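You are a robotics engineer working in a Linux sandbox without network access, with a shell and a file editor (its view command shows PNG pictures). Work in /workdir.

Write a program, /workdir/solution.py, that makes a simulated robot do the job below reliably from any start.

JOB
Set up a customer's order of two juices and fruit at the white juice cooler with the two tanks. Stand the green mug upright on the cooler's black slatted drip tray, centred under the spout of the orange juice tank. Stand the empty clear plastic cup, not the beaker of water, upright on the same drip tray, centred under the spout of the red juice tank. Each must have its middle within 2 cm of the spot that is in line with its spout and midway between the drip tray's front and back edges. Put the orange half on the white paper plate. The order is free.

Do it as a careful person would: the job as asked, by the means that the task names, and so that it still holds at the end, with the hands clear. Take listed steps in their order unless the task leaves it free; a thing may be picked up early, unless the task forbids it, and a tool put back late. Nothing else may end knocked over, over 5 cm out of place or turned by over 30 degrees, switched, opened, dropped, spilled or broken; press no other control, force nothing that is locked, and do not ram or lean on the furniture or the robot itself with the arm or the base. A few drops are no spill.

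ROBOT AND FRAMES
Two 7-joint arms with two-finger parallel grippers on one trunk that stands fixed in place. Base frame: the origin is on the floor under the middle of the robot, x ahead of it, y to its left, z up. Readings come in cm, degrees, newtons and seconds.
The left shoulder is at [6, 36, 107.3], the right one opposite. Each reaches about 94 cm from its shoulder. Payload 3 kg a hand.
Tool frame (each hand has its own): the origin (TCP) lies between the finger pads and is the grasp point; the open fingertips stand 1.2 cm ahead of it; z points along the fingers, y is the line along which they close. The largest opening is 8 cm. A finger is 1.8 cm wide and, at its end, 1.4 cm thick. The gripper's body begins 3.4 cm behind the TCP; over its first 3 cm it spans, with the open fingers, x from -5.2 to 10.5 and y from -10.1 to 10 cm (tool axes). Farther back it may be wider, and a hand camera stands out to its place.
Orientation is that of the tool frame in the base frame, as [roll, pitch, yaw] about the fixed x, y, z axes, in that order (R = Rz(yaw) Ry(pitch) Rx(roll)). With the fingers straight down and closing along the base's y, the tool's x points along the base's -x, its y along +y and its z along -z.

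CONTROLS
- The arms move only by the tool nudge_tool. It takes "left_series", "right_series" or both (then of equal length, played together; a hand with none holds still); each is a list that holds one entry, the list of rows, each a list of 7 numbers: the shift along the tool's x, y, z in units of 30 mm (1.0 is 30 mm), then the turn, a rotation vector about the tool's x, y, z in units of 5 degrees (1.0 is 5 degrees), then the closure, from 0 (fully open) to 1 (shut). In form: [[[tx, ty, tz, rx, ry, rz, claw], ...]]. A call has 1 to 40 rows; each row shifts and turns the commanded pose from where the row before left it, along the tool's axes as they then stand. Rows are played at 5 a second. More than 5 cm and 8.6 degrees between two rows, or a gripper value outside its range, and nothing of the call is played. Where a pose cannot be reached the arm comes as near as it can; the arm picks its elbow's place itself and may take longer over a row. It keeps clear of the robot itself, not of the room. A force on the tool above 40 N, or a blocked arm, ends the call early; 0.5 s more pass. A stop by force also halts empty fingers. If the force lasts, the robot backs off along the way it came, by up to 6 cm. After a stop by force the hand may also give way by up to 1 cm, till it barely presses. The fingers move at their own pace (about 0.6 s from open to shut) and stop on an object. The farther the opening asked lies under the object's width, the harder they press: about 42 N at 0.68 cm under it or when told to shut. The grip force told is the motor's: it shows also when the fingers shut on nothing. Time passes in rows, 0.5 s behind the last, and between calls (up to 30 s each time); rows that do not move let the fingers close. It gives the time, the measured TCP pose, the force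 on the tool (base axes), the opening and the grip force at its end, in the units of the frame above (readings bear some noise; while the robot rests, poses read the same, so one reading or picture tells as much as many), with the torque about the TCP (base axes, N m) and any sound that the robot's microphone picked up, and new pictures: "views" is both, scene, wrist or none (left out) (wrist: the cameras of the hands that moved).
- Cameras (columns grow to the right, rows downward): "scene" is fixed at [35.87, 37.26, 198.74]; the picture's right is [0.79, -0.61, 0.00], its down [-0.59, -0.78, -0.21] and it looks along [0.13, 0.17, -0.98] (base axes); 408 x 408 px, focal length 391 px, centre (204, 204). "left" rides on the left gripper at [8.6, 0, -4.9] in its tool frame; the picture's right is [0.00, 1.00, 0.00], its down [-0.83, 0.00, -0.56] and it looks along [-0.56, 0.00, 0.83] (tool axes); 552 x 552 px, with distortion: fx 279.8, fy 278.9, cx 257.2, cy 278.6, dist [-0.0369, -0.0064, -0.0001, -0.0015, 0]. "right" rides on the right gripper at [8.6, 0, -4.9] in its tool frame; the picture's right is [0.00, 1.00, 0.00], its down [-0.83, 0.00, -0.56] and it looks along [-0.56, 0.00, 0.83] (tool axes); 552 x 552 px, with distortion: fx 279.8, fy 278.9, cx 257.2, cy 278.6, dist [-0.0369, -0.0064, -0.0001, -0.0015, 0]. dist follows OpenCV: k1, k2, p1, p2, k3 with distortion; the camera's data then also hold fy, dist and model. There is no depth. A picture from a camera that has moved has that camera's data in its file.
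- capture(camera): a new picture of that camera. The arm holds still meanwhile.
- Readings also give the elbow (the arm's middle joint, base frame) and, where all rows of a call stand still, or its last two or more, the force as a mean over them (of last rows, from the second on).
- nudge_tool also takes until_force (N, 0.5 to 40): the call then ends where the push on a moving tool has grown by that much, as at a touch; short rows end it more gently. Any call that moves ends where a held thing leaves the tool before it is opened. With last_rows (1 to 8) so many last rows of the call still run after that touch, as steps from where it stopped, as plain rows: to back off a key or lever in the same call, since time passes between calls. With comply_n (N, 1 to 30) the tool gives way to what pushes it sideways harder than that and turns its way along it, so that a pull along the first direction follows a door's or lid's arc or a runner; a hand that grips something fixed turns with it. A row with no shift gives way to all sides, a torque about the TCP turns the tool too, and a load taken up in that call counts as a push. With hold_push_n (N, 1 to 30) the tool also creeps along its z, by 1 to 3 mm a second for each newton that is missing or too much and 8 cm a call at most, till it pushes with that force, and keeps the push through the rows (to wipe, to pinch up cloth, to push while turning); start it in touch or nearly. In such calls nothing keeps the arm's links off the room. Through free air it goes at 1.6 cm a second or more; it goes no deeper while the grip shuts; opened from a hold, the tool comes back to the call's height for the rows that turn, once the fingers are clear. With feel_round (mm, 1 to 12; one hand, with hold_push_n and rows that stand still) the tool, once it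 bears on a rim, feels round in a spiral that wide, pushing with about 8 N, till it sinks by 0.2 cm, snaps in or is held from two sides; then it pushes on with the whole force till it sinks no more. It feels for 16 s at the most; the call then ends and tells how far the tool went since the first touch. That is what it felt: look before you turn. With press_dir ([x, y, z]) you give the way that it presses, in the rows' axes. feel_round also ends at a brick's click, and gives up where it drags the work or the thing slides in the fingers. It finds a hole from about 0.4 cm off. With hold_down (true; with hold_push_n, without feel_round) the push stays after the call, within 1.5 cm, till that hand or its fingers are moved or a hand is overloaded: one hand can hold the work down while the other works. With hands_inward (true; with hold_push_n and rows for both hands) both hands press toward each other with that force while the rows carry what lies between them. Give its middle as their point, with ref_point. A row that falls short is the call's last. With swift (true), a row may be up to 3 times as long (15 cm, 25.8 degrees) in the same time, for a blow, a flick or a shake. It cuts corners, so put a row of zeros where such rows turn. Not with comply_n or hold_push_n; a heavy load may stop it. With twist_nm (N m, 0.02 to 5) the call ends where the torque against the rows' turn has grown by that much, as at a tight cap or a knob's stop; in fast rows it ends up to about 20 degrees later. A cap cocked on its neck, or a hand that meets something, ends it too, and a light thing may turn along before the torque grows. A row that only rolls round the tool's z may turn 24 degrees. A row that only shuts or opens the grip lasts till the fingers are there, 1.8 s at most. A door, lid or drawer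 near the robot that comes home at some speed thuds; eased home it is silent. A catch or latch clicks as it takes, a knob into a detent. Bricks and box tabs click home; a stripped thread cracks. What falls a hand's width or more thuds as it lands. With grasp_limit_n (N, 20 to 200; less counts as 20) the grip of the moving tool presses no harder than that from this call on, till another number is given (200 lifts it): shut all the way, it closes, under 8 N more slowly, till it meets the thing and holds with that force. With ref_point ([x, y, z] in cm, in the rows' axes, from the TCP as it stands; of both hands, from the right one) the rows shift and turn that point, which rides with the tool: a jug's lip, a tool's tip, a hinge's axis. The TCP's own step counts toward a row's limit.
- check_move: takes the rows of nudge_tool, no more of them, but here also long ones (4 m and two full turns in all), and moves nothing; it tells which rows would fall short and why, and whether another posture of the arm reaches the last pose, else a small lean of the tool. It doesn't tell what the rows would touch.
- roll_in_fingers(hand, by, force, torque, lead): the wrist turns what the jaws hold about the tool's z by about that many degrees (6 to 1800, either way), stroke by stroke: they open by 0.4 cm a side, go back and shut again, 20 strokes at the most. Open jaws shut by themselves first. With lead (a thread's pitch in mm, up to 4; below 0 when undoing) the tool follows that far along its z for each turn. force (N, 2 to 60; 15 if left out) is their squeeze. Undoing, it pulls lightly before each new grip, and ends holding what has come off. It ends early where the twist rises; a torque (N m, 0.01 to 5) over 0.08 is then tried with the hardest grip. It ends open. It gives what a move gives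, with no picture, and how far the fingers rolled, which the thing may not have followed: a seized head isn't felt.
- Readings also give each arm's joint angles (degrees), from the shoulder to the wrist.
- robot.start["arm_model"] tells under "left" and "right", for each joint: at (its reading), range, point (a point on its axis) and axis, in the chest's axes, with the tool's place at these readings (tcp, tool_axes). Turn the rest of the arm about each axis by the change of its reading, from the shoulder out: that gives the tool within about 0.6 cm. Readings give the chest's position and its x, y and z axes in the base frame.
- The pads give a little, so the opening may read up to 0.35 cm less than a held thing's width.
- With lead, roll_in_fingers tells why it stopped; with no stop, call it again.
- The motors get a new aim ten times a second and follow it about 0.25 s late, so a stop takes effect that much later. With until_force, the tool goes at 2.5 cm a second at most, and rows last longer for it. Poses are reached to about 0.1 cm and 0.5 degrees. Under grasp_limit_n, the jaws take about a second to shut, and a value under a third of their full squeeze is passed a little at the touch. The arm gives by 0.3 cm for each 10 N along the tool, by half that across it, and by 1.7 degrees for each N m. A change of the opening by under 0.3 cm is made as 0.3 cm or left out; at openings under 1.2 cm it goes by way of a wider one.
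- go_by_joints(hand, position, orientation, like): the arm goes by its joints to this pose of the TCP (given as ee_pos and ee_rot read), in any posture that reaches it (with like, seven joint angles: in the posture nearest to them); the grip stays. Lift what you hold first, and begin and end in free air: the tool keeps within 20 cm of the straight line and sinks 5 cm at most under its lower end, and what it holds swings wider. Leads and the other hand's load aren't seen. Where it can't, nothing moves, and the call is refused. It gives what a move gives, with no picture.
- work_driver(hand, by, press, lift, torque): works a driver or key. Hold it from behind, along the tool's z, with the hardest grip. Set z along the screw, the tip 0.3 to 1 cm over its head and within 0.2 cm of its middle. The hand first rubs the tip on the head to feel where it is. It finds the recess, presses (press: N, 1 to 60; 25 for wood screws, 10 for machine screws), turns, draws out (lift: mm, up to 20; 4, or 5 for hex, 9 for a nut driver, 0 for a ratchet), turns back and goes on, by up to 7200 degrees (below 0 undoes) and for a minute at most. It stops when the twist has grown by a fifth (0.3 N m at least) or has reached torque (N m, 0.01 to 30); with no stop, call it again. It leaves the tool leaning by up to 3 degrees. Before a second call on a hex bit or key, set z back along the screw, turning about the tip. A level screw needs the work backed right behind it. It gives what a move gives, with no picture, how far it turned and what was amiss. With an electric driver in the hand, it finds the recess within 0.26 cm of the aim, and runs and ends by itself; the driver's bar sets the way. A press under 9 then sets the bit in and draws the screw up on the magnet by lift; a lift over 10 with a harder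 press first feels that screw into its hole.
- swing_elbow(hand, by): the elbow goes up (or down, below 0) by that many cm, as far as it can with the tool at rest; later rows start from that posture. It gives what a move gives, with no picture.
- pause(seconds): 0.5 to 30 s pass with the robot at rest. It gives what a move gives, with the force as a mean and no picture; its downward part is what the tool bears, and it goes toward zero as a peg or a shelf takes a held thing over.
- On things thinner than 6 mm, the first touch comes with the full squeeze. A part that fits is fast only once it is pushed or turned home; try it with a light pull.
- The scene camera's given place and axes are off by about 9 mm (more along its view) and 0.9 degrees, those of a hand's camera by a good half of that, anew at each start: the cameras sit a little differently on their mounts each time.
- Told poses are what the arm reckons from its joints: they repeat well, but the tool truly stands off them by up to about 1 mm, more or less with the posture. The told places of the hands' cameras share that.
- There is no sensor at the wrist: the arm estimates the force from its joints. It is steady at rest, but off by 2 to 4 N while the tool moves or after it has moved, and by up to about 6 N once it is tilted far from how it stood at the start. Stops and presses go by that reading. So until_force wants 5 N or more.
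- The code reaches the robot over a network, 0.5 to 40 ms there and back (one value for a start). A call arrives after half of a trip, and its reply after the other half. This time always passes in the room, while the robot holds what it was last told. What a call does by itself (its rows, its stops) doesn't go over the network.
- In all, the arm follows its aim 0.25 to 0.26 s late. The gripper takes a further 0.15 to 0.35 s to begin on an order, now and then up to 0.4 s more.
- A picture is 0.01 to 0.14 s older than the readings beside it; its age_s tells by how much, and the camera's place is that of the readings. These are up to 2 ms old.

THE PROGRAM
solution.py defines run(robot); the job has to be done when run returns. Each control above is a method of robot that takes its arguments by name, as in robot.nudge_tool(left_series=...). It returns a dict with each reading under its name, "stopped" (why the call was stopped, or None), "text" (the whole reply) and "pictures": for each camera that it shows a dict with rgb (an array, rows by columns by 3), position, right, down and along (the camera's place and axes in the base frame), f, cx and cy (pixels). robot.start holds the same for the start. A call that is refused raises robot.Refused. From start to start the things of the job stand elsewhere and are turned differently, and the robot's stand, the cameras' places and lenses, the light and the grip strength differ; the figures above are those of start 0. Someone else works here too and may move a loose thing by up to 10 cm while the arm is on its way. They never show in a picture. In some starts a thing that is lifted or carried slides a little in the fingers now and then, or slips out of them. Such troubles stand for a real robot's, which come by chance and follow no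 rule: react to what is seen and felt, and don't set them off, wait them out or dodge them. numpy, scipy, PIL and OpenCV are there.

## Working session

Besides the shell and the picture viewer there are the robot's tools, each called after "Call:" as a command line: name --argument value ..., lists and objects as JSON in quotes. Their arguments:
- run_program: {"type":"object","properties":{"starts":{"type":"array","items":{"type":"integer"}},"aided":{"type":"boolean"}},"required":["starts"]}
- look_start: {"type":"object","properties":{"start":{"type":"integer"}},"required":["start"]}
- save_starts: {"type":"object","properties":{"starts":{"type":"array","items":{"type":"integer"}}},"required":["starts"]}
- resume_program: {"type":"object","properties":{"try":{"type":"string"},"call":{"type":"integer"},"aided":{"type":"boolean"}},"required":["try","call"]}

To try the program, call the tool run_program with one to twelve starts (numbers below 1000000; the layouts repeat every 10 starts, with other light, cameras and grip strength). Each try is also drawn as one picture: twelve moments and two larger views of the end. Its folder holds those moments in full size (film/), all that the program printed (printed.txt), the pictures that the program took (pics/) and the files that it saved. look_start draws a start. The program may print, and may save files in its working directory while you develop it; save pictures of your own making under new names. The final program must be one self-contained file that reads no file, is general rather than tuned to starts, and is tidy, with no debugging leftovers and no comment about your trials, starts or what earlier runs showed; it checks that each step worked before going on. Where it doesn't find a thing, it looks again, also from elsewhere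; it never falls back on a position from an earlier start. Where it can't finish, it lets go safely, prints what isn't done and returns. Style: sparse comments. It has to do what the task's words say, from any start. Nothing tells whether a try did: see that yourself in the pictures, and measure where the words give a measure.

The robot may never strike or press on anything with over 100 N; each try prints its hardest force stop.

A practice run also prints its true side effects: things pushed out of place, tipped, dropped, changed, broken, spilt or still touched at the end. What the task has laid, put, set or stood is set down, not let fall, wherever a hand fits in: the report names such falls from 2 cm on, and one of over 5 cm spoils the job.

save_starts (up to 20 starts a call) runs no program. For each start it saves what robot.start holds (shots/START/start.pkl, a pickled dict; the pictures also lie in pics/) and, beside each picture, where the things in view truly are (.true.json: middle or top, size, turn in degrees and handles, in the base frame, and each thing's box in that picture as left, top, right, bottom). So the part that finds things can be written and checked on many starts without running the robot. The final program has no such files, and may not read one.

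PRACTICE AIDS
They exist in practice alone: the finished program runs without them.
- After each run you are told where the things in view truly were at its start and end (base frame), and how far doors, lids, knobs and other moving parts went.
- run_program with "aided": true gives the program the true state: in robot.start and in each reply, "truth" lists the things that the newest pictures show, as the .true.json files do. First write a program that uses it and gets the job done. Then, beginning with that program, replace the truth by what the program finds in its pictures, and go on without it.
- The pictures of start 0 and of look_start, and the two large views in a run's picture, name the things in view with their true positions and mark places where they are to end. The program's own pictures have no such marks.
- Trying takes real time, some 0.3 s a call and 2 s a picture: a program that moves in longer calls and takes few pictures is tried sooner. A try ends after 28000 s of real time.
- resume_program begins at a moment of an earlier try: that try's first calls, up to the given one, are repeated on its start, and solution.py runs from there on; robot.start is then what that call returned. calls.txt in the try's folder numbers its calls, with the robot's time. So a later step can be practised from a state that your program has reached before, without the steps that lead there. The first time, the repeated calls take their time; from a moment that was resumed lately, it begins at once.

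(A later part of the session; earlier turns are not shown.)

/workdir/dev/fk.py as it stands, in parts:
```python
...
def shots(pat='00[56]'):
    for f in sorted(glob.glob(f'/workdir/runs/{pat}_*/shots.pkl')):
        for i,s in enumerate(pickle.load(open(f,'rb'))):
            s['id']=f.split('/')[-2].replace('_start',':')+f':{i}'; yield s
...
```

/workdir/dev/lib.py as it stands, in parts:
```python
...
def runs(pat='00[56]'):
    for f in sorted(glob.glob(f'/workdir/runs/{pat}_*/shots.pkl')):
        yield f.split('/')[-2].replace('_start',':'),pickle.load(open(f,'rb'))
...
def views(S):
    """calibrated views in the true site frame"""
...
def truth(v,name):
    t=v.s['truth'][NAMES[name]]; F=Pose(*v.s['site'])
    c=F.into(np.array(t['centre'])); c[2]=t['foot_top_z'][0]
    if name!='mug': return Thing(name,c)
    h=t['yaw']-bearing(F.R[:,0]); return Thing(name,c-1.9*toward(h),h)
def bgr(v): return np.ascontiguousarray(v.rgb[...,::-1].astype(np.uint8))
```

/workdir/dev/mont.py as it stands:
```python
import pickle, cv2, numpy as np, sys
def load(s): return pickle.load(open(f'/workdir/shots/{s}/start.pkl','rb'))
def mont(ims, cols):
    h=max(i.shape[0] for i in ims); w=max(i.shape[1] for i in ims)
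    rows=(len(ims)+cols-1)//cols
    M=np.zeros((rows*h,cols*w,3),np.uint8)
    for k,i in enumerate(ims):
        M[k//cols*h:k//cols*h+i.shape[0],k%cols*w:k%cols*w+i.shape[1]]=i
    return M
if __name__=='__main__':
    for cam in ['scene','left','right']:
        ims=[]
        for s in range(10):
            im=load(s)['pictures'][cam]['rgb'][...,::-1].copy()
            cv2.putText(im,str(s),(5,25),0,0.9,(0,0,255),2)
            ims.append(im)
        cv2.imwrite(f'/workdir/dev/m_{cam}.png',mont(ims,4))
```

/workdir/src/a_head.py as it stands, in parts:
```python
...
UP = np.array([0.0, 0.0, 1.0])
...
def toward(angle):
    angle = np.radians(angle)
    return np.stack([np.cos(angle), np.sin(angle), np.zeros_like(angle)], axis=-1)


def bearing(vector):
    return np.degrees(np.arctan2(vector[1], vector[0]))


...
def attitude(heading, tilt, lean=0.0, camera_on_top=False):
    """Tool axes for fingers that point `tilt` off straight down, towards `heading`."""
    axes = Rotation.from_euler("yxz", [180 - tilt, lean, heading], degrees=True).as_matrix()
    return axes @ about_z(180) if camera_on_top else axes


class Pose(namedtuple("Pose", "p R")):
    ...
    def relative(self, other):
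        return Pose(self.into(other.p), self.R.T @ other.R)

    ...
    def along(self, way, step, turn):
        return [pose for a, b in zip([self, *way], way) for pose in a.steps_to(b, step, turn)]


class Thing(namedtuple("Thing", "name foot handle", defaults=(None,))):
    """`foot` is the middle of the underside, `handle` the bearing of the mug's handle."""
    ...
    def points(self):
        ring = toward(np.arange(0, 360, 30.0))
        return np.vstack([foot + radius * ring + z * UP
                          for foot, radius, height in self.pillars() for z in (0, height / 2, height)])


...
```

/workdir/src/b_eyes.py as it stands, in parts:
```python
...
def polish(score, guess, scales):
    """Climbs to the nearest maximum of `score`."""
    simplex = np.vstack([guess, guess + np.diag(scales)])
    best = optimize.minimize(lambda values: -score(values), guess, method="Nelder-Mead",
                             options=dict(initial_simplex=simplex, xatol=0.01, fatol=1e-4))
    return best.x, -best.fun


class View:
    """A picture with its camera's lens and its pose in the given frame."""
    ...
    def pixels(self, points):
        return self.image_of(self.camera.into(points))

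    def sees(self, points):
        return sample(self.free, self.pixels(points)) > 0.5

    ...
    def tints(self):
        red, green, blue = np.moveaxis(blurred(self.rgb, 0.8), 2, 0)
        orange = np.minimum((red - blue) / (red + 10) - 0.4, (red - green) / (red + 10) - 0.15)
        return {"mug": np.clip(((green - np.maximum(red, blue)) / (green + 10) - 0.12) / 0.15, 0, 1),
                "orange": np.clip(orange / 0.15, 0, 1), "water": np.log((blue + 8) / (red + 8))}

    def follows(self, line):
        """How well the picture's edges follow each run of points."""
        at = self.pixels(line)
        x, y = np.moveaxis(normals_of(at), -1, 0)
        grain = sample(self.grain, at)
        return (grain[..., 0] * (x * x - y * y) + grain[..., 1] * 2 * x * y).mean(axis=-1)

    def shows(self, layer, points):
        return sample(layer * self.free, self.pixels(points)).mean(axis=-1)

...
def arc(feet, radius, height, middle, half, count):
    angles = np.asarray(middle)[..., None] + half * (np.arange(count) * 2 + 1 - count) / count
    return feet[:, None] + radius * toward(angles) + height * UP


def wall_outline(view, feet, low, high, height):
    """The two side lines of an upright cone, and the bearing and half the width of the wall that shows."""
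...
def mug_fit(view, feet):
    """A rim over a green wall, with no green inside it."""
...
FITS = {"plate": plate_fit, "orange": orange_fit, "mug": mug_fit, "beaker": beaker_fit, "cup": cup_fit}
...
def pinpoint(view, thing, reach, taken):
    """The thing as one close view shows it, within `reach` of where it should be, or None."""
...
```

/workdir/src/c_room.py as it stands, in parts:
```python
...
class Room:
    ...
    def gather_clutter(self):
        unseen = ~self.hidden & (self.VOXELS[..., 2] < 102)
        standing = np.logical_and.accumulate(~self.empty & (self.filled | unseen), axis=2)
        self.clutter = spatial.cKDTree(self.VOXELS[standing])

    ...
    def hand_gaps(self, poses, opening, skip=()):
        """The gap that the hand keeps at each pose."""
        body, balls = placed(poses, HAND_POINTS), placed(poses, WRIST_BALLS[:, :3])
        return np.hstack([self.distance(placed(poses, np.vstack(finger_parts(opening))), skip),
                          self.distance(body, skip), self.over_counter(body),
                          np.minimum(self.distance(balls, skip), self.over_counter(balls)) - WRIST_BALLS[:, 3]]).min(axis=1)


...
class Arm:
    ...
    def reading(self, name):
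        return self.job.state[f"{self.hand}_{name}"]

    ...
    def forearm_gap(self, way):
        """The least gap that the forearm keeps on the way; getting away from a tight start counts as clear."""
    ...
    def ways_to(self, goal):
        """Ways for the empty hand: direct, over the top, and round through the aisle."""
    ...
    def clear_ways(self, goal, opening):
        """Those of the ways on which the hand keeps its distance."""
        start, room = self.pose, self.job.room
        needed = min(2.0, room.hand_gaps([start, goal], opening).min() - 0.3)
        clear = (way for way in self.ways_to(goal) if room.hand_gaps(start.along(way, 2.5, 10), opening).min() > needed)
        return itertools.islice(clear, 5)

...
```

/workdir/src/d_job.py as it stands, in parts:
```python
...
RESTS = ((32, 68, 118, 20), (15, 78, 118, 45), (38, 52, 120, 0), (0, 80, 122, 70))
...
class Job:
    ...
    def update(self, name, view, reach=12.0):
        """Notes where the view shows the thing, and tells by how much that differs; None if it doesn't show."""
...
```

Call:
run_program --starts '[41]' --aided true

```text
start 41: the program ran to its end; ended at 296 s after 240 calls; force stops 2, the hardest at 50 N; side effects: none; picture: runs/007_start41/film.png
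truly, at the start (base frame, cm): mug middle [57.0, 23.4, 84.7], turned -90.0 degrees; left juice cooler drip tray top [61.5, -22.0, 84.2], turned -90.0 degrees; clear drink cup middle [59.1, -0.7, 84.8], turned -81.0 degrees; right juice cooler drip tray top [61.5, -42.0, 84.2], turned -90.0 degrees; orange half middle [91.9, 34.5, 81.7], turned -134.0 degrees; paper plate middle [79.9, 15.7, 80.9], turned -12.0 degrees; left juice cooler paddle middle [65.5, -22.0, 103.6], turned to -0.0 degrees (shut 0.0, open 22.0); right juice cooler paddle middle [65.5, -42.0, 103.6], turned to -0.0 degrees (shut 0.0, open 22.0); teaspoon middle [86.0, -2.0, 80.7], turned -180.0 degrees; kettle switch middle [92.3, 3.3, 83.8], turned to 0.0 degrees (shut 0.0, open 14.0)
truly, at the end (base frame, cm): mug middle [62.2, -22.3, 88.9], turned -69.0 degrees; left juice cooler drip tray top [61.5, -22.0, 84.2], turned -90.0 degrees; clear drink cup middle [61.6, -42.1, 89.0], turned -67.0 degrees; right juice cooler drip tray top [61.5, -42.0, 84.2], turned -90.0 degrees; orange half middle [79.7, 15.5, 82.1], turned -134.0 degrees; paper plate middle [79.9, 15.7, 80.9], turned -12.0 degrees; right juice cooler paddle middle [65.5, -42.0, 103.6], turned to -0.0 degrees (shut 0.0, open 22.0); left juice cooler paddle middle [65.5, -22.0, 103.6], turned to -0.0 degrees (shut 0.0, open 22.0)
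truly, parts that move: left juice cooler paddle turns from 0 (shut) to 22 (open) degrees: -0 at the start, -0 to -0 on the way, -0 at the end; right juice cooler paddle turns from 0 (shut) to 22 (open) degrees: -0 at the start, -0 to -0 on the way, -0 at the end; kettle switch turns from 0 (shut) to 14 (open) degrees: 0 at the start, 0 to 0 on the way, 0 at the end; kettle lid turns from 0 (shut) to 82 (open) degrees: -0 at the start, -0 to -0 on the way, -0 at the end; bun steamer power switch turns from -24 (shut) to 24 (open) degrees: -24 at the start, -24 to -24 on the way, -24 at the end; bun steamer door turns from 0 (shut) to 110 (open) degrees: 0 at the start, 0 to 0 on the way, 0 at the end
Starting over: the left hand did not get there (stopped in row 22 (left hand): the force on the tool passed its limit at 42 N (the readings are from after the stop); the commanded pose is now the measured one).
Starting over: the left hand did not get there (stopped in row 22 (left hand): the force on the tool passed its limit at 50 N (the readings are from after the stop); the commanded pose is now the measured one).
Done: the cup is under the red juice's spout.
Done: the mug is under the orange juice's spout.
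Done: the orange is on the plate.
```

```bash
cd /workdir && cat runs/007_start41/log.txt | cut -c1-260
```

```text
[0/11]       left 14 rows -> [-30.   99.  117.9] w 8.01 F [2.0, -0.9, -0.2]  
[5/15]       right 6 rows -> [-1.85e+01  1.00e-01  1.19e+02] w 8.01 F [2.5, 0.1, 1.5]  
[7/16]   look((2, 0, 96), 0, (30, 20, 40), 38) -> view3
[7/17] find_cooler() -> (view3, view3, view3) site [ 61.5 -32.    0. ] -0.3 {'red': np.float64(-10.103849813590266), 'orange': np.float64(10.103849813590266)}
[7/24]       right 10 rows -> [-11.7  38.7 113. ] w 8.01 F [1.0, -2.9, 0.0]  
[10/25]   look((6, 34, 80.00), -15, (0, 15, 30), 45) -> view4
[10/29]       right 6 rows -> [  3.6  41.1 107.2] w 8.01 F [1.0, -2.3, -0.3]  
[12/31]   look((28, 50, 80.00), 20, (0, 15, 30), 45) -> view5
[12/42]       right 27 rows -> [-29.9 -36.  117.8] w 8.01 F [1.2, -0.5, 0.4]  
[19/49]       left 12 rows -> [  5.1  68.2 116.6] w 8.01 F [1.6, -2.2, -0.6]  
[22/50]   look((14, 68, 80.00), 0, (0, 15, 30), 45) -> view6
[22/55]       left 6 rows -> [ 12.3  70.9 113. ] w 8.01 F [0.7, 0.6, -0.3]  
[25/56]   look((28, 62, 80.00), -30, (0, 15, 30), 45) -> view7
[25/69] survey((view7, view7, view7)) -> None plate [18.1 47.8 80. ] None TRUE [18.11 47.84 80.  ] h None tilt 0; orange [30.1 67.  80. ] None TRUE [30.   66.71 80.  ] h None tilt 0; mug [-5.1 57.  80. ] -90.0 TRUE [-4.84 57.31 80.  ] h -90 tilt 0; cup [-2.7 3
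[25/100]       left 14 rows -> [-30.  100.2 117.8] w 8.01 F [0.7, -0.9, 1.5]  
[44/100]     choose(cup) -> (<right cup [-2.7 31.4 80. ] h None (30, -1, False) -30.0->-15.0>, (P[-18.   -3.2 108.4], P[-6.1 29.5 99. ]))
[44/103]       right 3 rows -> [-29.8 -35.9 117.8] w 3.64 F [1.1, -0.4, -0.5]  
[46/111]       right 20 rows -> [-5.9 29.5 99.1] w 3.64 F [-0.5, -4.1, 1.2]  
[50/112]     update(cup, view8) -> 0.04 now [-2.67 31.43 80.  ] h None miss 41.83 TRUE [-2.6  31.32 80.  ] h None tilt 0
[50/114]       right 3 rows -> [-4.3 28.5 92.5] w 3.64 F [0.3, -2.3, 2.5]  
[52/116]   approach(cup) -> <right cup [-2.7 31.4 80. ] h None (30, -1, False) -30.0->-15.0>
[52/121]       right 9 rows -> [-4.2 28.6 88. ] w 3.64 F [1.7, -3.6, 3.3]  
[54/129]       right 3 rows -> [-4.2 28.6 88. ] w 0.45 F [1.4, -3.6, 3.0]  
[57/129]   pick_up(<right cup [-2.7 31.4 80. ] h None (30, -1, False) -30.0->-15.0>) -> None
[57/134]       right 4 rows -> [-4.4 28.6 91. ] w 0.45 F [1.5, -0.8, -1.0]  
[58/155]       right 29 rows -> [ -0.7 -13.3  95.3] w 0.45 F [2.5, -1.2, 0.3]  
[65/155]   carry(<right cup [-2.7 31.4 80. ] h None (30, -1, False) -30.0->-15.0>, [29]) -> None
[65/167]       right 16 rows -> [ -0.8 -13.2  92.2] w 0.45 F [1.7, -2.2, 1.2] stopped in row 15 (right hand): touch 
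[68/170]       right 3 rows -> [ -0.8 -13.2  92.2] w 3.56 F [2.0, -2.2, 0.9]  
[70/174]       right 5 rows -> [ -0.8 -13.2  96.6] w 3.56 F [2.1, -3.1, -1.2]  
[71/174]   set_down(<right cup [-2.7 31.4 80. ] h None (30, -1, False) -30.0->-15.0>, P[ -0.9 -13.3  92.2]) -> None
[71/175]   update(cup, view10, 5.00) -> 0.23 now [ 6.00e-02 -9.88e+00  8.42e+01] h None miss 0.23 TRUE [  0.14 -10.06  84.2 ] h None tilt 0
[71/175] transfer(cup) -> None
[71/183]       right 12 rows -> [-29.2 -36.3 118.1] w 3.56 F [1.0, 0.3, -0.5]  
[75/183]     choose(mug) -> (<left mug [-5.1 57.  80. ] h -90.0 (30, 1, False) 15.0->15.0>, (P[-18.9  80.  108.3], P[-7.9 59.9 98.9]))
[75/186]       left 3 rows -> [-30.  100.2 117.8] w 3.61 F [0.6, 0.8, -0.6]  
[77/192]       left 14 rows -> [-7.9 59.8 98.9] w 3.61 F [-1.1, 1.4, -2.0]  
[80/194]     update(mug, view11) -> 0.14 now [-5.09 57.13 80.  ] h -90.0 miss 47.49 TRUE [-4.84 57.31 80.  ] h -90 tilt 0
[80/196]       left 3 rows -> [-6.  60.5 92.4] w 3.61 F [-0.7, -0.2, -2.4]  
[82/197]   approach(mug) -> <left mug [-5.1 57.1 80. ] h -90.0 (30, 1, False) 15.0->15.0>
[82/202]       left 9 rows -> [-5.9 60.5 88. ] w 3.61 F [1.4, 0.5, 0.5]  
[84/207]       left 3 rows -> [-5.9 60.5 88. ] w 0.59 F [1.5, 1.3, 0.6]  
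[86/207]   pick_up(<left mug [-5.1 57.1 80. ] h -90.0 (30, 1, False) 15.0->15.0>) -> None
[86/210]       left 3 rows -> [-6.  60.6 90.9] w 0.59 F [0.6, -0.8, -5.4]  
[87/231]       left 32 rows -> [-1.2 14.3 95.3] w 0.59 F [-0.7, 1.7, -4.9]  
[94/231]   carry(<left mug [-5.1 57.1 80. ] h -90.0 (30, 1, False) 15.0->15.0>, [32]) -> None
[94/240]       left 16 rows -> [-0.9 14.4 92.3] w 0.59 F [-0.5, 0.9, -2.9] stopped in row 14 (left hand): touch 
[97/243]       left 3 rows -> [-0.9 14.4 92.3] w 3.58 F [-0.2, 0.2, -1.2]  
[99/245]       left 5 rows -> [-1.  14.4 96.8] w 3.58 F [1.3, 0.4, -3.7]  
[100/245]   set_down(<left mug [-5.1 57.1 80. ] h -90.0 (30, 1, False) 15.0->15.0>, P[-0.9 14.4 92.1]) -> None
[100/246]   update(mug, view13, 5.00) -> 0.35 now [ 0.35 11.07 84.2 ] h -95.0 miss 1.03 TRUE [5.000e-02 1.134e+01 8.420e+01] h -91 tilt 0
[100/246] transfer(mug) -> None
[100/248]     choose(orange) -> (<left orange [30.1 67.  80. ] h None (40, 0, True) 0.0->0.0>, (P[-14.   14.4  96.8], P[-14.   40.7  96.8], P[-14.   67.   96.8], P[23.7 67.  92.4]))
[100/251]       left 3 rows -> [-0.9 14.4 96.9] w 7.98 F [1.0, 0.4, -3.3]  
[103/267]       left 40 rows -> [23.5 67.1 92.5] w 7.98 F [-0.9, -1.2, 0.3]  
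[111/269]     update(orange, view14) -> 0.24 now [30.22 66.8  80.  ] h None miss 22.54 TRUE [30.   66.71 80.  ] h None tilt 0
[111/272]       left 4 rows -> [30.3 66.7 86.2] w 7.98 F [-2.9, 1.0, -0.7]  
[113/273]   approach(orange) -> <left orange [30.2 66.8 80. ] h None (40, 0, True) 0.0->0.0>
[113/279]       left 10 rows -> [30.2 66.8 81.6] w 7.98 F [-0.7, 0.6, -0.5]  
[116/284]       left 3 rows -> [30.2 66.8 81.6] w 6.13 F [-1.5, 0.5, -1.0]  
[118/284]   pick_up(<left orange [30.2 66.8 80. ] h None (40, 0, True) 0.0->0.0>) -> None
[118/288]       left 4 rows -> [30.2 66.9 84.8] w 6.1 F [0.2, 1.5, -3.9]  
[119/297]       left 16 rows -> [18.  47.8 85. ] w 6.1 F [-0.4, -1.5, -2.6]  
[123/297]   carry(<left orange [30.2 66.8 80. ] h None (40, 0, True) 0.0->0.0>, [17]) -> None
[123/298]     update(plate, view16) -> 0.29 now [18.39 47.81 80.  ] h None miss 0.00 TRUE [18.11 47.84 80.  ] h None tilt 0
[123/298]   follow_plate(<left orange [30.2 66.8 80. ] h None (40, 0, True) 0.0->0.0>) -> <left orange [30.2 66.8 80. ] h None (40, 0, True) 0.0->0.0>
[123/308]       left 15 rows -> [18.1 47.8 82. ] w 6.1 F [-1.1, -1.4, 0.1] stopped in row 15 (left hand): touch 
[126/313]       left 3 rows -> [18.1 47.8 82. ] w 8.01 F [-1.0, -1.5, 0.0]  
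[128/316]       left 5 rows -> [18.1 47.8 86.5] w 8.01 F [1.1, -0.5, -3.7]  
[129/316]   set_down(<left orange [30.2 66.8 80. ] h None (40, 0, True) 0.0->0.0>, P[18.1 47.8 82.1]) -> None
[129/318]   update(orange, view17, 5.00) -> 0.58 now [17.79 47.62 80.  ] h None miss 0.77 TRUE [17.91 47.64 80.4 ] h None tilt 0
[129/318] transfer(orange) -> None
[129/332]       left 26 rows -> [ 12.6  47.8 103.2] w 8.01 F [0.6, -0.1, -0.9]  
[136/333]   look([18.4 47.8 83. ], 0, (10, 25, 0), 28) -> view18
[136/334]   update(plate, view18) -> 0.63 now [17.79 48.03 80.  ] h None miss 0.00 TRUE [18.11 47.84 80.  ] h None tilt 0
[136/334] look_for(plate) -> None
[136/336]       left 2 rows -> [ 11.9  47.6 103.2] w 8.01 F [2.6, 1.5, -0.3]  
[137/337]   look([17.8 47.6 83. ], 0, (10, 25, 0), 28) -> view19
[137/338]   update(orange, view19) -> 0.54 now [18.19 47.98 80.  ] h None miss 0.60 TRUE [17.91 47.64 80.4 ] h None tilt 0
[137/338] look_for(orange) -> None
[137/347]       left 18 rows -> [-12.3  11.1 104. ] w 8.01 F [-0.9, 0.4, -1.0]  
[142/348]   look([ 0.3 11.1 87.2], 0, (30, 20, 40), 28) -> view20
[142/348]   update(mug, view20) -> 0.58 now [ 0.56 11.62 84.2 ] h -95.0 miss 1.61 TRUE [5.000e-02 1.134e+01 8.420e+01] h -91 tilt 0
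[142/348] look_for(mug) -> None
[142/359]       left 24 rows -> [-30.  100.  118.1] w 8.01 F [0.8, -0.5, -1.5]  
[148/364]       right 10 rows -> [-12.4  -9.9 104.1] w 3.56 F [0.1, -4.2, -0.7]  
[150/365]   look([ 0.1 -9.9 87.2], 0, (30, 20, 40), 28) -> view21
[150/365]   update(cup, view21) -> 0.23 now [-1.00e-02 -1.01e+01  8.42e+01] h None miss 0.02 TRUE [  0.14 -10.06  84.2 ] h None tilt 0
[150/365] look_for(cup) -> None
[150/372]       right 10 rows -> [-29.4 -36.1 118.2] w 3.56 F [1.5, -0.1, 0.1]  
[154/372]     choose(mug) -> (<left mug [ 0.6 11.6 84.2] h -95.0 (38, 1, False) 15.0->15.0>, (P[-16.1  57.2 110.6], P[ -2.3  14.5 103.1]))
[154/377]       left 3 rows -> [-29.9  99.9 118.1] w 3.5 F [-0.4, -1.5, -1.7]  
[157/387]       left 24 rows -> [ -2.4  14.4 102.7] w 3.5 F [-0.9, 1.1, -1.9]  
[162/388]       left 1 rows -> [ -2.2  14.5 103.1] w 3.5 F [-0.4, 0.7, -2.2]  
[163/390]     update(mug, view22) -> 0.56 now [7.000e-02 1.133e+01 8.420e+01] h -90.0 miss 1.23 TRUE [5.000e-02 1.134e+01 8.420e+01] h -91 tilt 0
[163/392]       left 3 rows -> [-0.9 14.7 96.6] w 3.5 F [0.4, 1.9, -2.6]  
[164/393]   approach(mug) -> <left mug [ 0.1 11.3 84.2] h -90.0 (38, 1, False) 15.0->15.0>
[164/398]       left 9 rows -> [-0.8 14.7 92.1] w 3.5 F [-0.1, -0.6, -1.6]  
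[167/402]       left 3 rows -> [-0.8 14.7 92.2] w 0.59 F [0.4, -0.3, -0.7]  
[168/402]   pick_up(<left mug [ 0.1 11.3 84.2] h -90.0 (38, 1, False) 15.0->15.0>) -> None
[168/405]       left 3 rows -> [-0.9 14.7 95. ] w 0.56 F [1.2, 0.2, -6.4]  
[170/408]       left 1 rows -> [-0.8 14.5 95.1] w 0.56 F [0.4, 1.3, -5.6]  
[170/408]   carry(<left mug [ 0.1 11.3 84.2] h -90.0 (38, 1, False) 15.0->15.0>, (P[-0.8 14.7 95.1], P[-0.9 14.4 95.1])) -> None
[170/418]       left 15 rows -> [-0.9 14.5 92.3] w 0.56 F [-1.2, -1.2, -4.5] stopped in row 14 (left hand): touch 
[174/421]       left 3 rows -> [-0.9 14.5 92.3] w 3.58 F [-1.4, -1.4, -2.6]  
[175/424]       left 5 rows -> [-1.  14.4 96.7] w 3.58 F [0.0, 1.2, -3.6]  
[177/424]   set_down(<left mug [ 0.1 11.3 84.2] h -90.0 (38, 1, False) 15.0->15.0>, P[-0.9 14.4 92.1]) -> None
[177/425]   update(mug, view24, 5.00) -> 0.90 now [ 0.79 11.49 84.2 ] h -95.0 miss 1.60 TRUE [ 0.12 11.34 84.2 ] h -87 tilt 0
[177/425] transfer(mug) -> None
[177/436]       left 24 rows -> [-29.6 100.  118.3] w 3.58 F [0.6, -1.0, -0.8]  
[183/437]     choose(mug) -> (<right mug [ 0.8 11.5 84.2] h -95.0 (38, 1, False) 15.0->30.0>, (P[-15.7 -10.9 110.6], P[ -2.   14.4 103.1]))
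[183/439]       right 3 rows -> [-29.3 -36.1 118.1] w 3.56 F [0.6, 0.6, -0.9]  
[184/446]       right 16 rows -> [ -2.1  14.3 103.1] w 3.56 F [0.4, -1.7, 1.8]  
[188/447]     update(mug, view25) -> 0.81 now [8.00e-02 1.11e+01 8.42e+01] h -90.0 miss 1.00 TRUE [ 0.12 11.34 84.2 ] h -87 tilt 0
[188/450]       right 3 rows -> [-0.8 14.5 96.7] w 3.56 F [2.5, -2.9, 1.6]  
[190/451]   approach(mug) -> <right mug [ 0.1 11.1 84.2] h -90.0 (38, 1, False) 15.0->30.0>
[190/456]       right 10 rows -> [-0.8 14.5 92.1] w 3.56 F [1.6, -2.1, 1.3]  
[192/460]       right 3 rows -> [-0.8 14.5 92.1] w 0.62 F [0.8, -0.5, 3.2]  
[194/460]   pick_up(<right mug [ 0.1 11.1 84.2] h -90.0 (38, 1, False) 15.0->30.0>) -> None
[194/463]       right 3 rows -> [-0.9 14.5 95. ] w 0.62 F [0.9, -2.2, -3.4]  
[195/469]       right 5 rows -> [-2.  14.  95.1] w 0.62 F [2.0, -0.2, -1.1]  
[197/469]   carry(<right mug [ 0.1 11.1 84.2] h -90.0 (38, 1, False) 15.0->30.0>, (P[-0.8 14.5 95.1], P[-2.  14.1 95.1])) -> None
[197/477]       right 15 rows -> [-1.9 14.  92.2] w 0.62 F [1.8, -2.1, -1.6] stopped in row 14 (right hand): touch 
[200/481]       right 3 rows -> [-1.9 14.  92.2] w 3.61 F [1.8, -2.1, 0.8]  
[202/484]       right 5 rows -> [-2.  14.1 96.8] w 3.61 F [1.3, -1.6, 0.8]  
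[203/484]   set_down(<right mug [ 0.1 11.1 84.2] h -90.0 (38, 1, False) 15.0->30.0>, P[-2.  14.1 92.1]) -> None
[203/486]   update(mug, view27, 5.00) -> 0.34 now [ 0.09 11.07 84.2 ] h -75.0 miss 1.04 TRUE [-7.000e-02  1.151e+01  8.420e+01] h -69 tilt 0
[203/486] transfer(mug) -> None
[203/497]       left 18 rows -> [ 11.7  47.9 103.1] w 3.58 F [0.0, -0.1, 1.2]  
[209/498]   look([17.8 48.  83. ], 0, (10, 25, 0), 28) -> view28
[209/498]   update(plate, view28) -> 0.12 now [17.92 48.01 80.  ] h None miss 0.00 TRUE [18.11 47.84 80.  ] h None tilt 0
[209/498] look_for(plate) -> None
[209/504]       left 2 rows -> [ 12.3  48.1 103.1] w 3.58 F [-1.0, 0.6, 0.9]  
[211/505]   look([18.2 48.  83. ], 0, (10, 25, 0), 28) -> view29
[211/505]   update(orange, view29) -> 0.02 now [18.18 47.98 80.  ] h None miss 0.52 TRUE [17.91 47.64 80.4 ] h None tilt 0
[211/505] look_for(orange) -> None
[211/519]       left 18 rows -> [-29.9 100.2 117.7] w 3.58 F [-0.1, -3.0, -0.6]  
[217/579]       left 22 rows -> [-11.8  21.2 104.2] w 3.58 F [-0.8, 0.1, -1.8] stopped in row 22 (left hand): the force on the tool passed its limit at 42 N (the readings are from after the stop); the commanded pose is now the measured one 
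[236/579]   look([ 0.1 11.1 87.2], 0, (30, 20, 40), 28) TROUBLE the left hand did not get there (stopped in row 22 (left hand): the force on the tool passed its limit at 42 N (the readings are from after the stop); the commanded pose is now the measured one)
[236/579] look_for(mug) TROUBLE the left hand did not get there (stopped in row 22 (left hand): the force on the tool passed its limit at 42 N (the readings are from after the stop); the commanded pose is now the measured one)
[236/588]       left 10 rows -> [ 12.   48.1 103.1] w 3.58 F [-1.1, -1.6, -1.5]  
[240/589]   look([17.9 48.  83. ], 0, (10, 25, 0), 28) -> view30
[240/590]   update(plate, view30) -> 0.34 now [17.8  48.33 80.  ] h None miss 0.00 TRUE [18.11 47.84 80.  ] h None tilt 0
[240/590] look_for(plate) -> None
[240/594]       left 2 rows -> [ 12.2  47.9 103.2] w 3.58 F [-2.8, -1.0, -0.9]  
[242/596]   look([18.2 48.  83. ], 0, (10, 25, 0), 28) -> view31
[242/596]   update(orange, view31) -> 0.05 now [18.14 47.94 80.  ] h None miss 0.69 TRUE [17.91 47.64 80.4 ] h None tilt 0
[242/596] look_for(orange) -> None
[242/613]       left 18 rows -> [-30.1  99.8 117.9] w 3.58 F [-1.2, -1.5, 1.0]  
[249/671]       left 22 rows -> [-11.3  19.5 104.6] w 3.58 F [0.1, -0.4, 1.1] stopped in row 22 (left hand): the force on the tool passed its limit at 50 N (the readings are from after the stop); the commanded pose is now the measured one 
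[266/671]   look([ 0.1 11.1 87.2], 0, (30, 20, 40), 28) TROUBLE the left hand did not get there (stopped in row 22 (left hand): the force on the tool passed its limit at 50 N (the readings are from after the stop); the commanded pose is now the measured one)
[266/671] look_for(mug) TROUBLE the left hand did not get there (stopped in row 22 (left hand): the force on the tool passed its limit at 50 N (the readings are from after the stop); the commanded pose is now the measured one)
[266/682]       left 10 rows -> [ 11.8  48.5 103.4] w 3.58 F [1.2, 0.8, -0.1]  
[270/683]   look([17.8 48.3 83. ], 0, (10, 25, 0), 28) -> view32
[270/683]   update(plate, view32) -> 0.35 now [17.89 47.99 80.  ] h None miss 0.00 TRUE [18.11 47.84 80.  ] h None tilt 0
[270/683] look_for(plate) -> None
[270/688]       left 2 rows -> [ 12.2  47.9 103.2] w 3.58 F [-0.7, 1.2, 0.2]  
[273/689]   look([18.1 47.9 83. ], 0, (10, 25, 0), 28) -> view33
[273/690]   update(orange, view33) -> 0.02 now [18.14 47.96 80.  ] h None miss 0.52 TRUE [17.91 47.64 80.4 ] h None tilt 0
[273/690] look_for(orange) -> None
[273/705]       left 18 rows -> [-30.   99.9 118.3] w 3.58 F [1.0, -1.0, -1.2]  
[278/727]       left 24 rows -> [-12.2  14.7 104.3] w 3.78 F [-8.2, 17.3, 6.1]  
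[287/727]   look([ 0.1 11.1 87.2], 0, (30, 20, 40), 28) -> view34
[287/728]   update(mug, view34) -> 0.54 now [ 0.29 11.57 84.2 ] h -70.0 miss 1.49 TRUE [-7.000e-02  1.151e+01  8.420e+01] h -69 tilt 0
[287/728] look_for(mug) -> None
[287/740]       left 24 rows -> [-28.5  99.8 117.5] w 3.58 F [0.0, -1.1, 0.1]  
[292/743]       left 1 rows -> [-30.1 100.  118. ] w 3.58 F [1.0, -0.3, 0.1]  
[294/747]       right 6 rows -> [ -9.2 -10.1 101.5] w 3.61 F [1.6, -0.4, 0.1]  
[296/749]   look([ -0.  -10.1  87.2], 0, (30, 20, 40), 28) -> view35
[296/749]   update(cup, view35) -> 0.08 now [ -0.09 -10.07  84.2 ] h None miss 0.09 TRUE [  0.14 -10.06  84.2 ] h None tilt 0
[296/749] look_for(cup) -> None
[296/749] END cup 0.09 mug 1.49 orange 0.52
```

View /workdir/runs/007_start41/film.png

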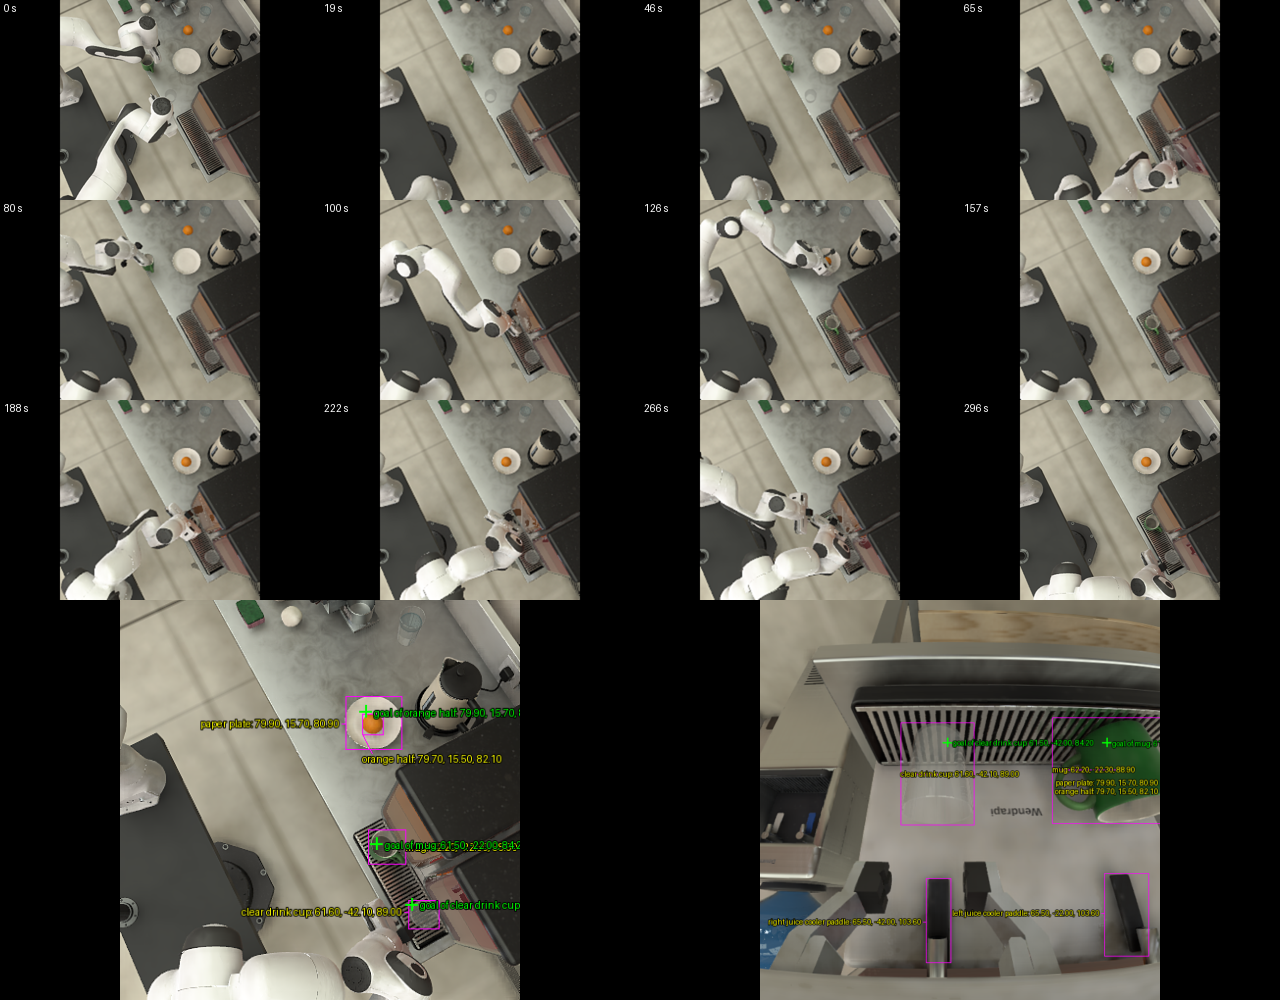

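```bash
cd /workdir/dev && cat > fake.py <<'EOF'
from lib import *
class Refused(Exception): pass
def start_of(n): return pickle.load(open(f'/workdir/shots/{n%10}/start.pkl','rb'))
class Still:
    Refused=Refused
    def __init__(s,start): s.start=start
    def check_move(s,**k): return {'text':'ok'}
def job_at(run,idx):
    d=glob.glob(f'/workdir/runs/{run}')[0]; S=pickle.load(open(d+'/shots.pkl','rb')); s=S[idx]
    job=Job(Still(start_of(int(d.split('start')[1])))); job.state=s['st']; job.site=Pose(*s['site'])
    R=job.room; R.empty,R.filled,R.hidden,_,_,gl=pickle.load(open(d+'/room.pkl','rb')); R.gather_clutter(); R.glasses=[Thing(*g) for g in gl]
    R.spouts={'orange':10.,'red':-10.}; R.things.update({k:Thing(*v) for k,v in s['things'].items()})
    return job
EOF
cat > t18.py <<'EOF'
from fake import *
job=job_at('007_start41',27); arm=job.arms[1]
print(arm.pose.p, arm.reading('joint angles'), arm.model['range'].T)
for x,y,z,h in RESTS:
    pose=job.site.relative(Pose(np.array([x,-y,z],float),attitude(-h,0)))
    print(pose.p,job.room.hand_gaps([arm.pose,pose],3.6))
    for way in arm.clear_ways(pose,3.6): print('   ',[p.p.round(0) for p in way],arm.forearm_gap(way))
    print([round(job.room.hand_gaps(arm.pose.along(w,2.5,10),3.6).min(),1) for w in arm.ways_to(pose)])
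EOF
python3 t18.py; grep -c check_move ../runs/007_start41/calls.txt; sed -n 150,175p ../runs/007_start41/calls.txt | cut -c1-150
```

```text
[-1.96 14.06 96.84] [-134.6, -17.0, 136.6, 127.2, -95.2, -25.2, 81.9] [[-164.  -99. -164.    6. -164.  -33. -209.]
 [ 164.   99.  164.  174.  164.  179.  119.]]
[-29.32 -36.13 118.  ] [ 1.64 25.25]
    [array([-16., -11., 107.]), array([-29., -36., 118.])] -inf
    [array([-14.,  14., 118.]), array([-22., -11., 118.]), array([-29., -36., 118.]), array([-29., -36., 118.])] -inf
    [array([-22.,  14., 118.]), array([-26., -11., 118.]), array([-29., -36., 118.]), array([-29., -36., 118.])] -inf
    [array([-22.,  14., 120.]), array([-26., -11., 120.]), array([-29., -36., 120.]), array([-29., -36., 118.])] -inf
[np.float64(2.1), np.float64(-2.3), np.float64(-2.3), np.float64(-2.3), np.float64(1.5), np.float64(-2.3), np.float64(2.6), np.float64(-2.3), np.float64(-2.3), np.float64(-2.3), np.float64(1.3), np.float64(-2.3), np.float64(2.5), np.float64(-2.3)]
[-46.26 -46.22 118.  ] [ 1.64 43.  ]
    [array([-24., -16., 107.]), array([-46., -46., 118.])] -inf
    [array([-14.,  14., 118.]), array([-30., -16., 118.]), array([-46., -46., 118.]), array([-46., -46., 118.])] -inf
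    [array([-22.,  14., 118.]), array([-34., -16., 118.]), array([-46., -46., 118.]), array([-46., -46., 118.])] -inf
    [array([-22.,  14., 120.]), array([-34., -16., 120.]), array([-46., -46., 120.]), array([-46., -46., 118.])] -inf
[np.float64(2.3), np.float64(-2.3), np.float64(-2.3), np.float64(-2.3), np.float64(1.5), np.float64(-2.3), np.float64(2.6), np.float64(-2.3), np.float64(-2.3), np.float64(-2.3), np.float64(1.3), np.float64(-2.3), np.float64(2.5), np.float64(-2.3)]
[-23.41 -20.09 120.  ] [ 1.64 18.41]
    [array([-13.,  -3., 108.]), array([-23., -20., 120.])] -inf
    [array([-22.,  14., 120.]), array([-23.,  -3., 120.]), array([-23., -20., 120.]), array([-23., -20., 120.])] -inf
    [array([-22.,  14., 122.]), array([-23.,  -3., 122.]), array([-23., -20., 122.]), array([-23., -20., 120.])] -inf
[np.float64(2.1), np.float64(-2.3), np.float64(-2.3), np.float64(-2.3), np.float64(1.3), np.float64(-2.3), np.float64(2.5), np.float64(-2.3), np.float64(-2.3), np.float64(-2.3), np.float64(1.1), np.float64(-2.3), np.float64(2.4), np.float64(-2.3)]
[-61.25 -48.31 122.  ] [ 1.64 57.36]
    [array([-32., -17., 109.]), array([-61., -48., 122.])] -inf
    [array([-32., -17., 109.]), array([-61., -48., 122.])] -inf
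    [array([-22.,  14., 122.]), array([-42., -17., 122.]), array([-61., -48., 122.]), array([-61., -48., 122.])] -inf
    [array([-22.,  14., 122.]), array([-42., -17., 122.]), array([-61., -48., 122.]), array([-61., -48., 122.])] -inf
    [array([-22.,  14., 124.]), array([-42., -17., 124.]), array([-61., -48., 124.]), array([-61., -48., 122.])] -inf
[np.float64(2.3), np.float64(1.8), np.float64(-2.3), np.float64(-2.3), np.float64(-2.3), np.float64(-2.3), np.float64(-2.3), np.float64(-2.3), np.float64(1.1), np.float64(1.1), np.float64(-2.3), np.float64(-2.3), np.float64(2.4), np.float64(2.4), np.float64(-2.3), np.float64(-2.3), np.float64(-2.3), np.float64(-2.3), np.float64(-2.3), np.float64(-2.3), np.float64(0.8), np.float64(0.8), np.float64(-2.3), np.float64(-2.3), np.float64(2.3), np.float64(2.3), np.float64(-2.3), np.float64(-2.3)]
125
150 226.0 s check_move
151 226.1 s check_move
152 227.9 s check_move
153 228.0 s check_move
154 228.0 s check_move
155 228.1 s check_move
156 228.2 s check_move
157 229.4 s check_move
158 229.6 s check_move
159 229.7 s check_move
160 229.8 s check_move
161 229.8 s check_move
162 231.1 s check_move
163 236.1 s nudge_tool
164 237.1 s check_move
165 239.8 s nudge_tool
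166 239.8 s capture
167 241.0 s check_move
168 241.9 s nudge_tool
169 241.9 s capture
170 243.4 s check_move
171 243.5 s check_move
172 243.5 s check_move
173 243.6 s check_move
174 243.7 s check_move
175 243.7 s check_move
```

```bash
cd /workdir/dev && cat > t19.py <<'EOF'
from lib import *
name,S=next(runs('007')); V=views(S); ims=[]
for i in (11,12,13,20,22,24):
    v=V[i]; t=truth(v,'mug'); im=cv2.resize(bgr(v),None,fx=3,fy=3,interpolation=cv2.INTER_CUBIC)
    for r,z,c in((3.9,9.5,(0,0,255)),(3.7,0,(255,0,0))):
        for p in v.pixels(arc(t.foot[None],r,z,0.,180,24))[0]: cv2.circle(im,tuple((p*3+1).astype(int)),2,c,-1)
    c=(v.pixels(t.foot+6*UP)*3).astype(int); h=420 if i in(12,13,24) else 300
    im=cv2.resize(cv2.getRectSubPix(im,(2*h,2*h),tuple(map(float,c))),(500,500),interpolation=cv2.INTER_AREA); ims.append(im[::-1,::-1].copy())
cv2.imwrite('v.png',mont(ims,3))
EOF
python3 t19.py
```

```text
(no output)
```

View /workdir/dev/v.png

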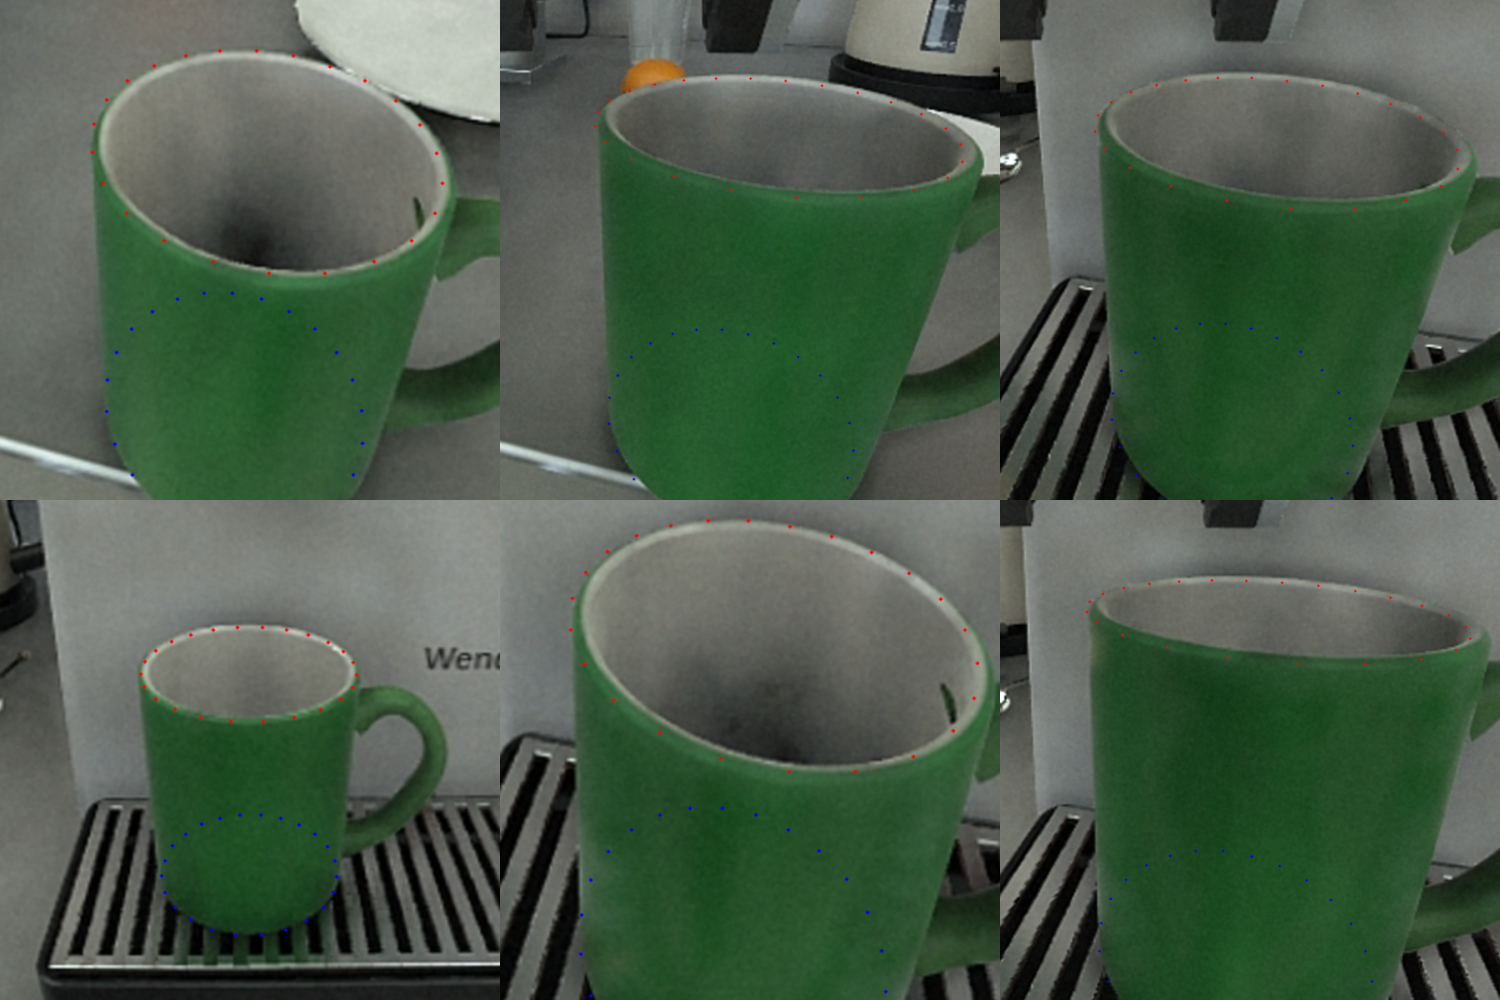

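```bash
cd /workdir/dev && cat > t20.py <<'EOF'
from lib import *
D=[]
for name,S in runs('00[567]'):
    V=views(S); tr=None
    for v in V:
        if v.cam=='scene' or 'mug' not in v.tag or v.tag.split()[0] in('held','gripped') or 'mug' not in v.s['truth']: continue
        t=truth(v,'mug')
        if v.sees(t.points()).mean()<0.7 or v.s['truth']['mug']['tilt']>2: continue
        v.grain; v.tints; v.s=None; v.rgb=None
        D.append((name,v,t))
pickle.dump([(n,v.__dict__,tuple(t)) for n,v,t in D],open('/tmp/mugs.pkl','wb'))
print(len(D))
EOF
python3 t20.py; cat > t21.py <<'EOF'
from lib import *
D=[]
for n,d,t in pickle.load(open('/tmp/mugs.pkl','rb')):
    v=View.__new__(View); v.__dict__.update(d); D.append((n,v,Thing(*t)))
def parts(v,feet,low,high,ring,h):
    sides,facing,half=wall_outline(v,feet,low,high,h)
    return v.follows(arc(feet,ring,h,0.,180,28)),sum(map(v.follows,sides))/2,v.follows(arc(feet,low-0.2,0.1,facing,50,8))
def side_green(v,feet,low,high,h,d=0.12):
    g=v.tints['mug']
    a,f,_=wall_outline(v,feet,low-d,high-d,h); b,_,_=wall_outline(v,feet,low+d,high+d,h)
    return sum(v.shows(g,x)-v.shows(g,y) for x,y in zip(a,b))/2
if __name__=='__main__':
  # free fit of the shape at the true place, with a small free shift
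  for n,v,t in D[::4]:
    def sc(p):
        f=t.foot[None]+(p[0],p[1],0); facing=bearing((v.camera.p-f).T); g=v.tints['mug']
        near=v.shows(g,arc(f,p[4]+.12,9.5-.1,facing,70,12))-v.shows(g,arc(f,p[4]-.12,9.5+.05,facing,70,12))
        return (side_green(v,f,p[2],p[3],9.5)+near+parts(v,f,p[2],p[3],p[4],9.5)[0])[0]
    p,s=polish(sc,np.array([0,0,3.9,4.05,3.85]),[.1]*5); print(n,v.tag,p,round(s,2),round(np.linalg.norm(v.camera.p-t.foot)))
EOF
python3 t21.py
```

```text
46
005:25 hover mug [ 0.26 -0.14  3.77  4.03  3.95] 2.71 23
006:30 hover mug [ 0.21 -0.22  3.81  4.02  3.94] 2.77 24
006:30 check mug [ 0.11 -0.05  3.77  3.96  3.89] 2.76 30
006:31 check mug [ 0.15 -0.18  3.79  3.95  3.99] 2.7 29
006:32 check mug [-0.06  0.06  3.89  3.89  3.83] 2.75 27
006:33 check mug [-0.01 -0.2   3.81  3.92  3.85] 2.73 28
006:36 check mug [-0.3  -0.12  3.94  3.99  3.83] 2.75 29
006:38 hover mug [ 0.12 -0.15  3.65  4.04  3.92] 2.76 22
006:39 hover mug [-0.15 -0.12  3.78  3.92  3.83] 2.72 23
007:41 approach mug [ 0.16 -0.2   3.93  4.06  3.94] 2.7 24
007:41 approach mug [ 0.23 -0.22  3.78  4.15  3.91] 2.66 22
007:41 transfer mug [ 0.25 -0.31  3.87  3.98  3.88] 2.5 16
```

```bash
cd /workdir/dev && python3 - <<'EOF'
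import json
for t in json.load(open('/workdir/shots/0/pics/000_scene.true.json')) if False else []: pass
import glob
f=glob.glob('/workdir/shots/0/**/*scene*.true.json',recursive=True)[0]; j=json.load(open(f))
j=j if isinstance(j,list) else j.get('things',j)
for t in j: 
    if t['name'] in('mug','clear drink cup'): print(t)
EOF
cat > t22.py <<'EOF'
from t21 import *
def v0(v,f): return mug_fit(v,f)
def v1(v,f):
    facing,green=bearing((v.camera.p-f).T),v.tints['mug']
    wall=np.hstack([arc(f,4.0,z,facing,60,5) for z in(3.,7.5)]); colour=v.shows(green,wall)-v.shows(green,arc(f,2.6,9.5,0.,180,8))
    r,s,b=parts(v,f,3.8,4.0,3.9,9.5); return .35*r+.15*s+.5*colour
def mk(d):
  def v2(v,f):
    facing,g=bearing((v.camera.p-f).T),v.tints['mug']
    lip=v.shows(g,arc(f,3.9+d,9.5-d,facing,70,10))-v.shows(g,arc(f,3.9-d,9.5+d/2,facing,70,10))
    return .3*v.follows(arc(f,3.9,9.5,0.,180,28))+.35*lip+.35*side_green(v,f,3.8,4.0,9.5,d)
  return v2
for nm,fn in(('v0',v0),('v1',v1),('v2 .15',mk(.15)),('v2 .25',mk(.25)),('v2 .35',mk(.35))):
    FITS['mug']=fn; E=[]; F=[]
    for n,v,t in D:
        t=t._replace(foot=t.foot+0.15*toward(t.handle))
        s=pinpoint(v,t,3.0,()); 
        if s is None: E.append((9,9)); continue
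        E.append((s.foot-t.foot)[:2]); F.append(fn(v,s.foot[None])[0])
    E=np.array(E); ok=E[:,0]<9; r=np.linalg.norm(E[ok],axis=1); print(nm,'miss',(~ok).sum(),'mean',E[ok].mean(0),'sd',E[ok].std(0),'max %.2f'%r.max(),'fit min %.2f'%min(F))
EOF
python3 t22.py
```

```text
{'name': 'mug', 'centre': [53.8, 70.5, 84.7], 'size': [11.6, 7.8, 9.5], 'yaw': -45.0, 'tilt': 0, 'foot_top_z': [80.0, 89.5], 'handles': [[57.6, 66.7, 85.5]], 'box': [166, 142, 205, 176]}
{'name': 'clear drink cup', 'centre': [52.2, 55.2, 84.8], 'size': [7.4, 7.2, 9.5], 'yaw': 37.0, 'tilt': 0, 'foot_top_z': [80.0, 89.5], 'box': [199, 187, 225, 216]}
v0 miss 0 mean [0.01 0.04] sd [0.2  0.12] max 0.45 fit min 0.87
v1 miss 0 mean [0.09 0.03] sd [0.17 0.12] max 0.52 fit min 0.86
v2 .15 miss 0 mean [0.07 0.01] sd [0.15 0.09] max 0.51 fit min 0.75
v2 .25 miss 0 mean [ 0.04 -0.02] sd [0.24 0.1 ] max 0.52 fit min 0.82
v2 .35 miss 0 mean [ 0.   -0.04] sd [0.27 0.12] max 0.69 fit min 0.80
```

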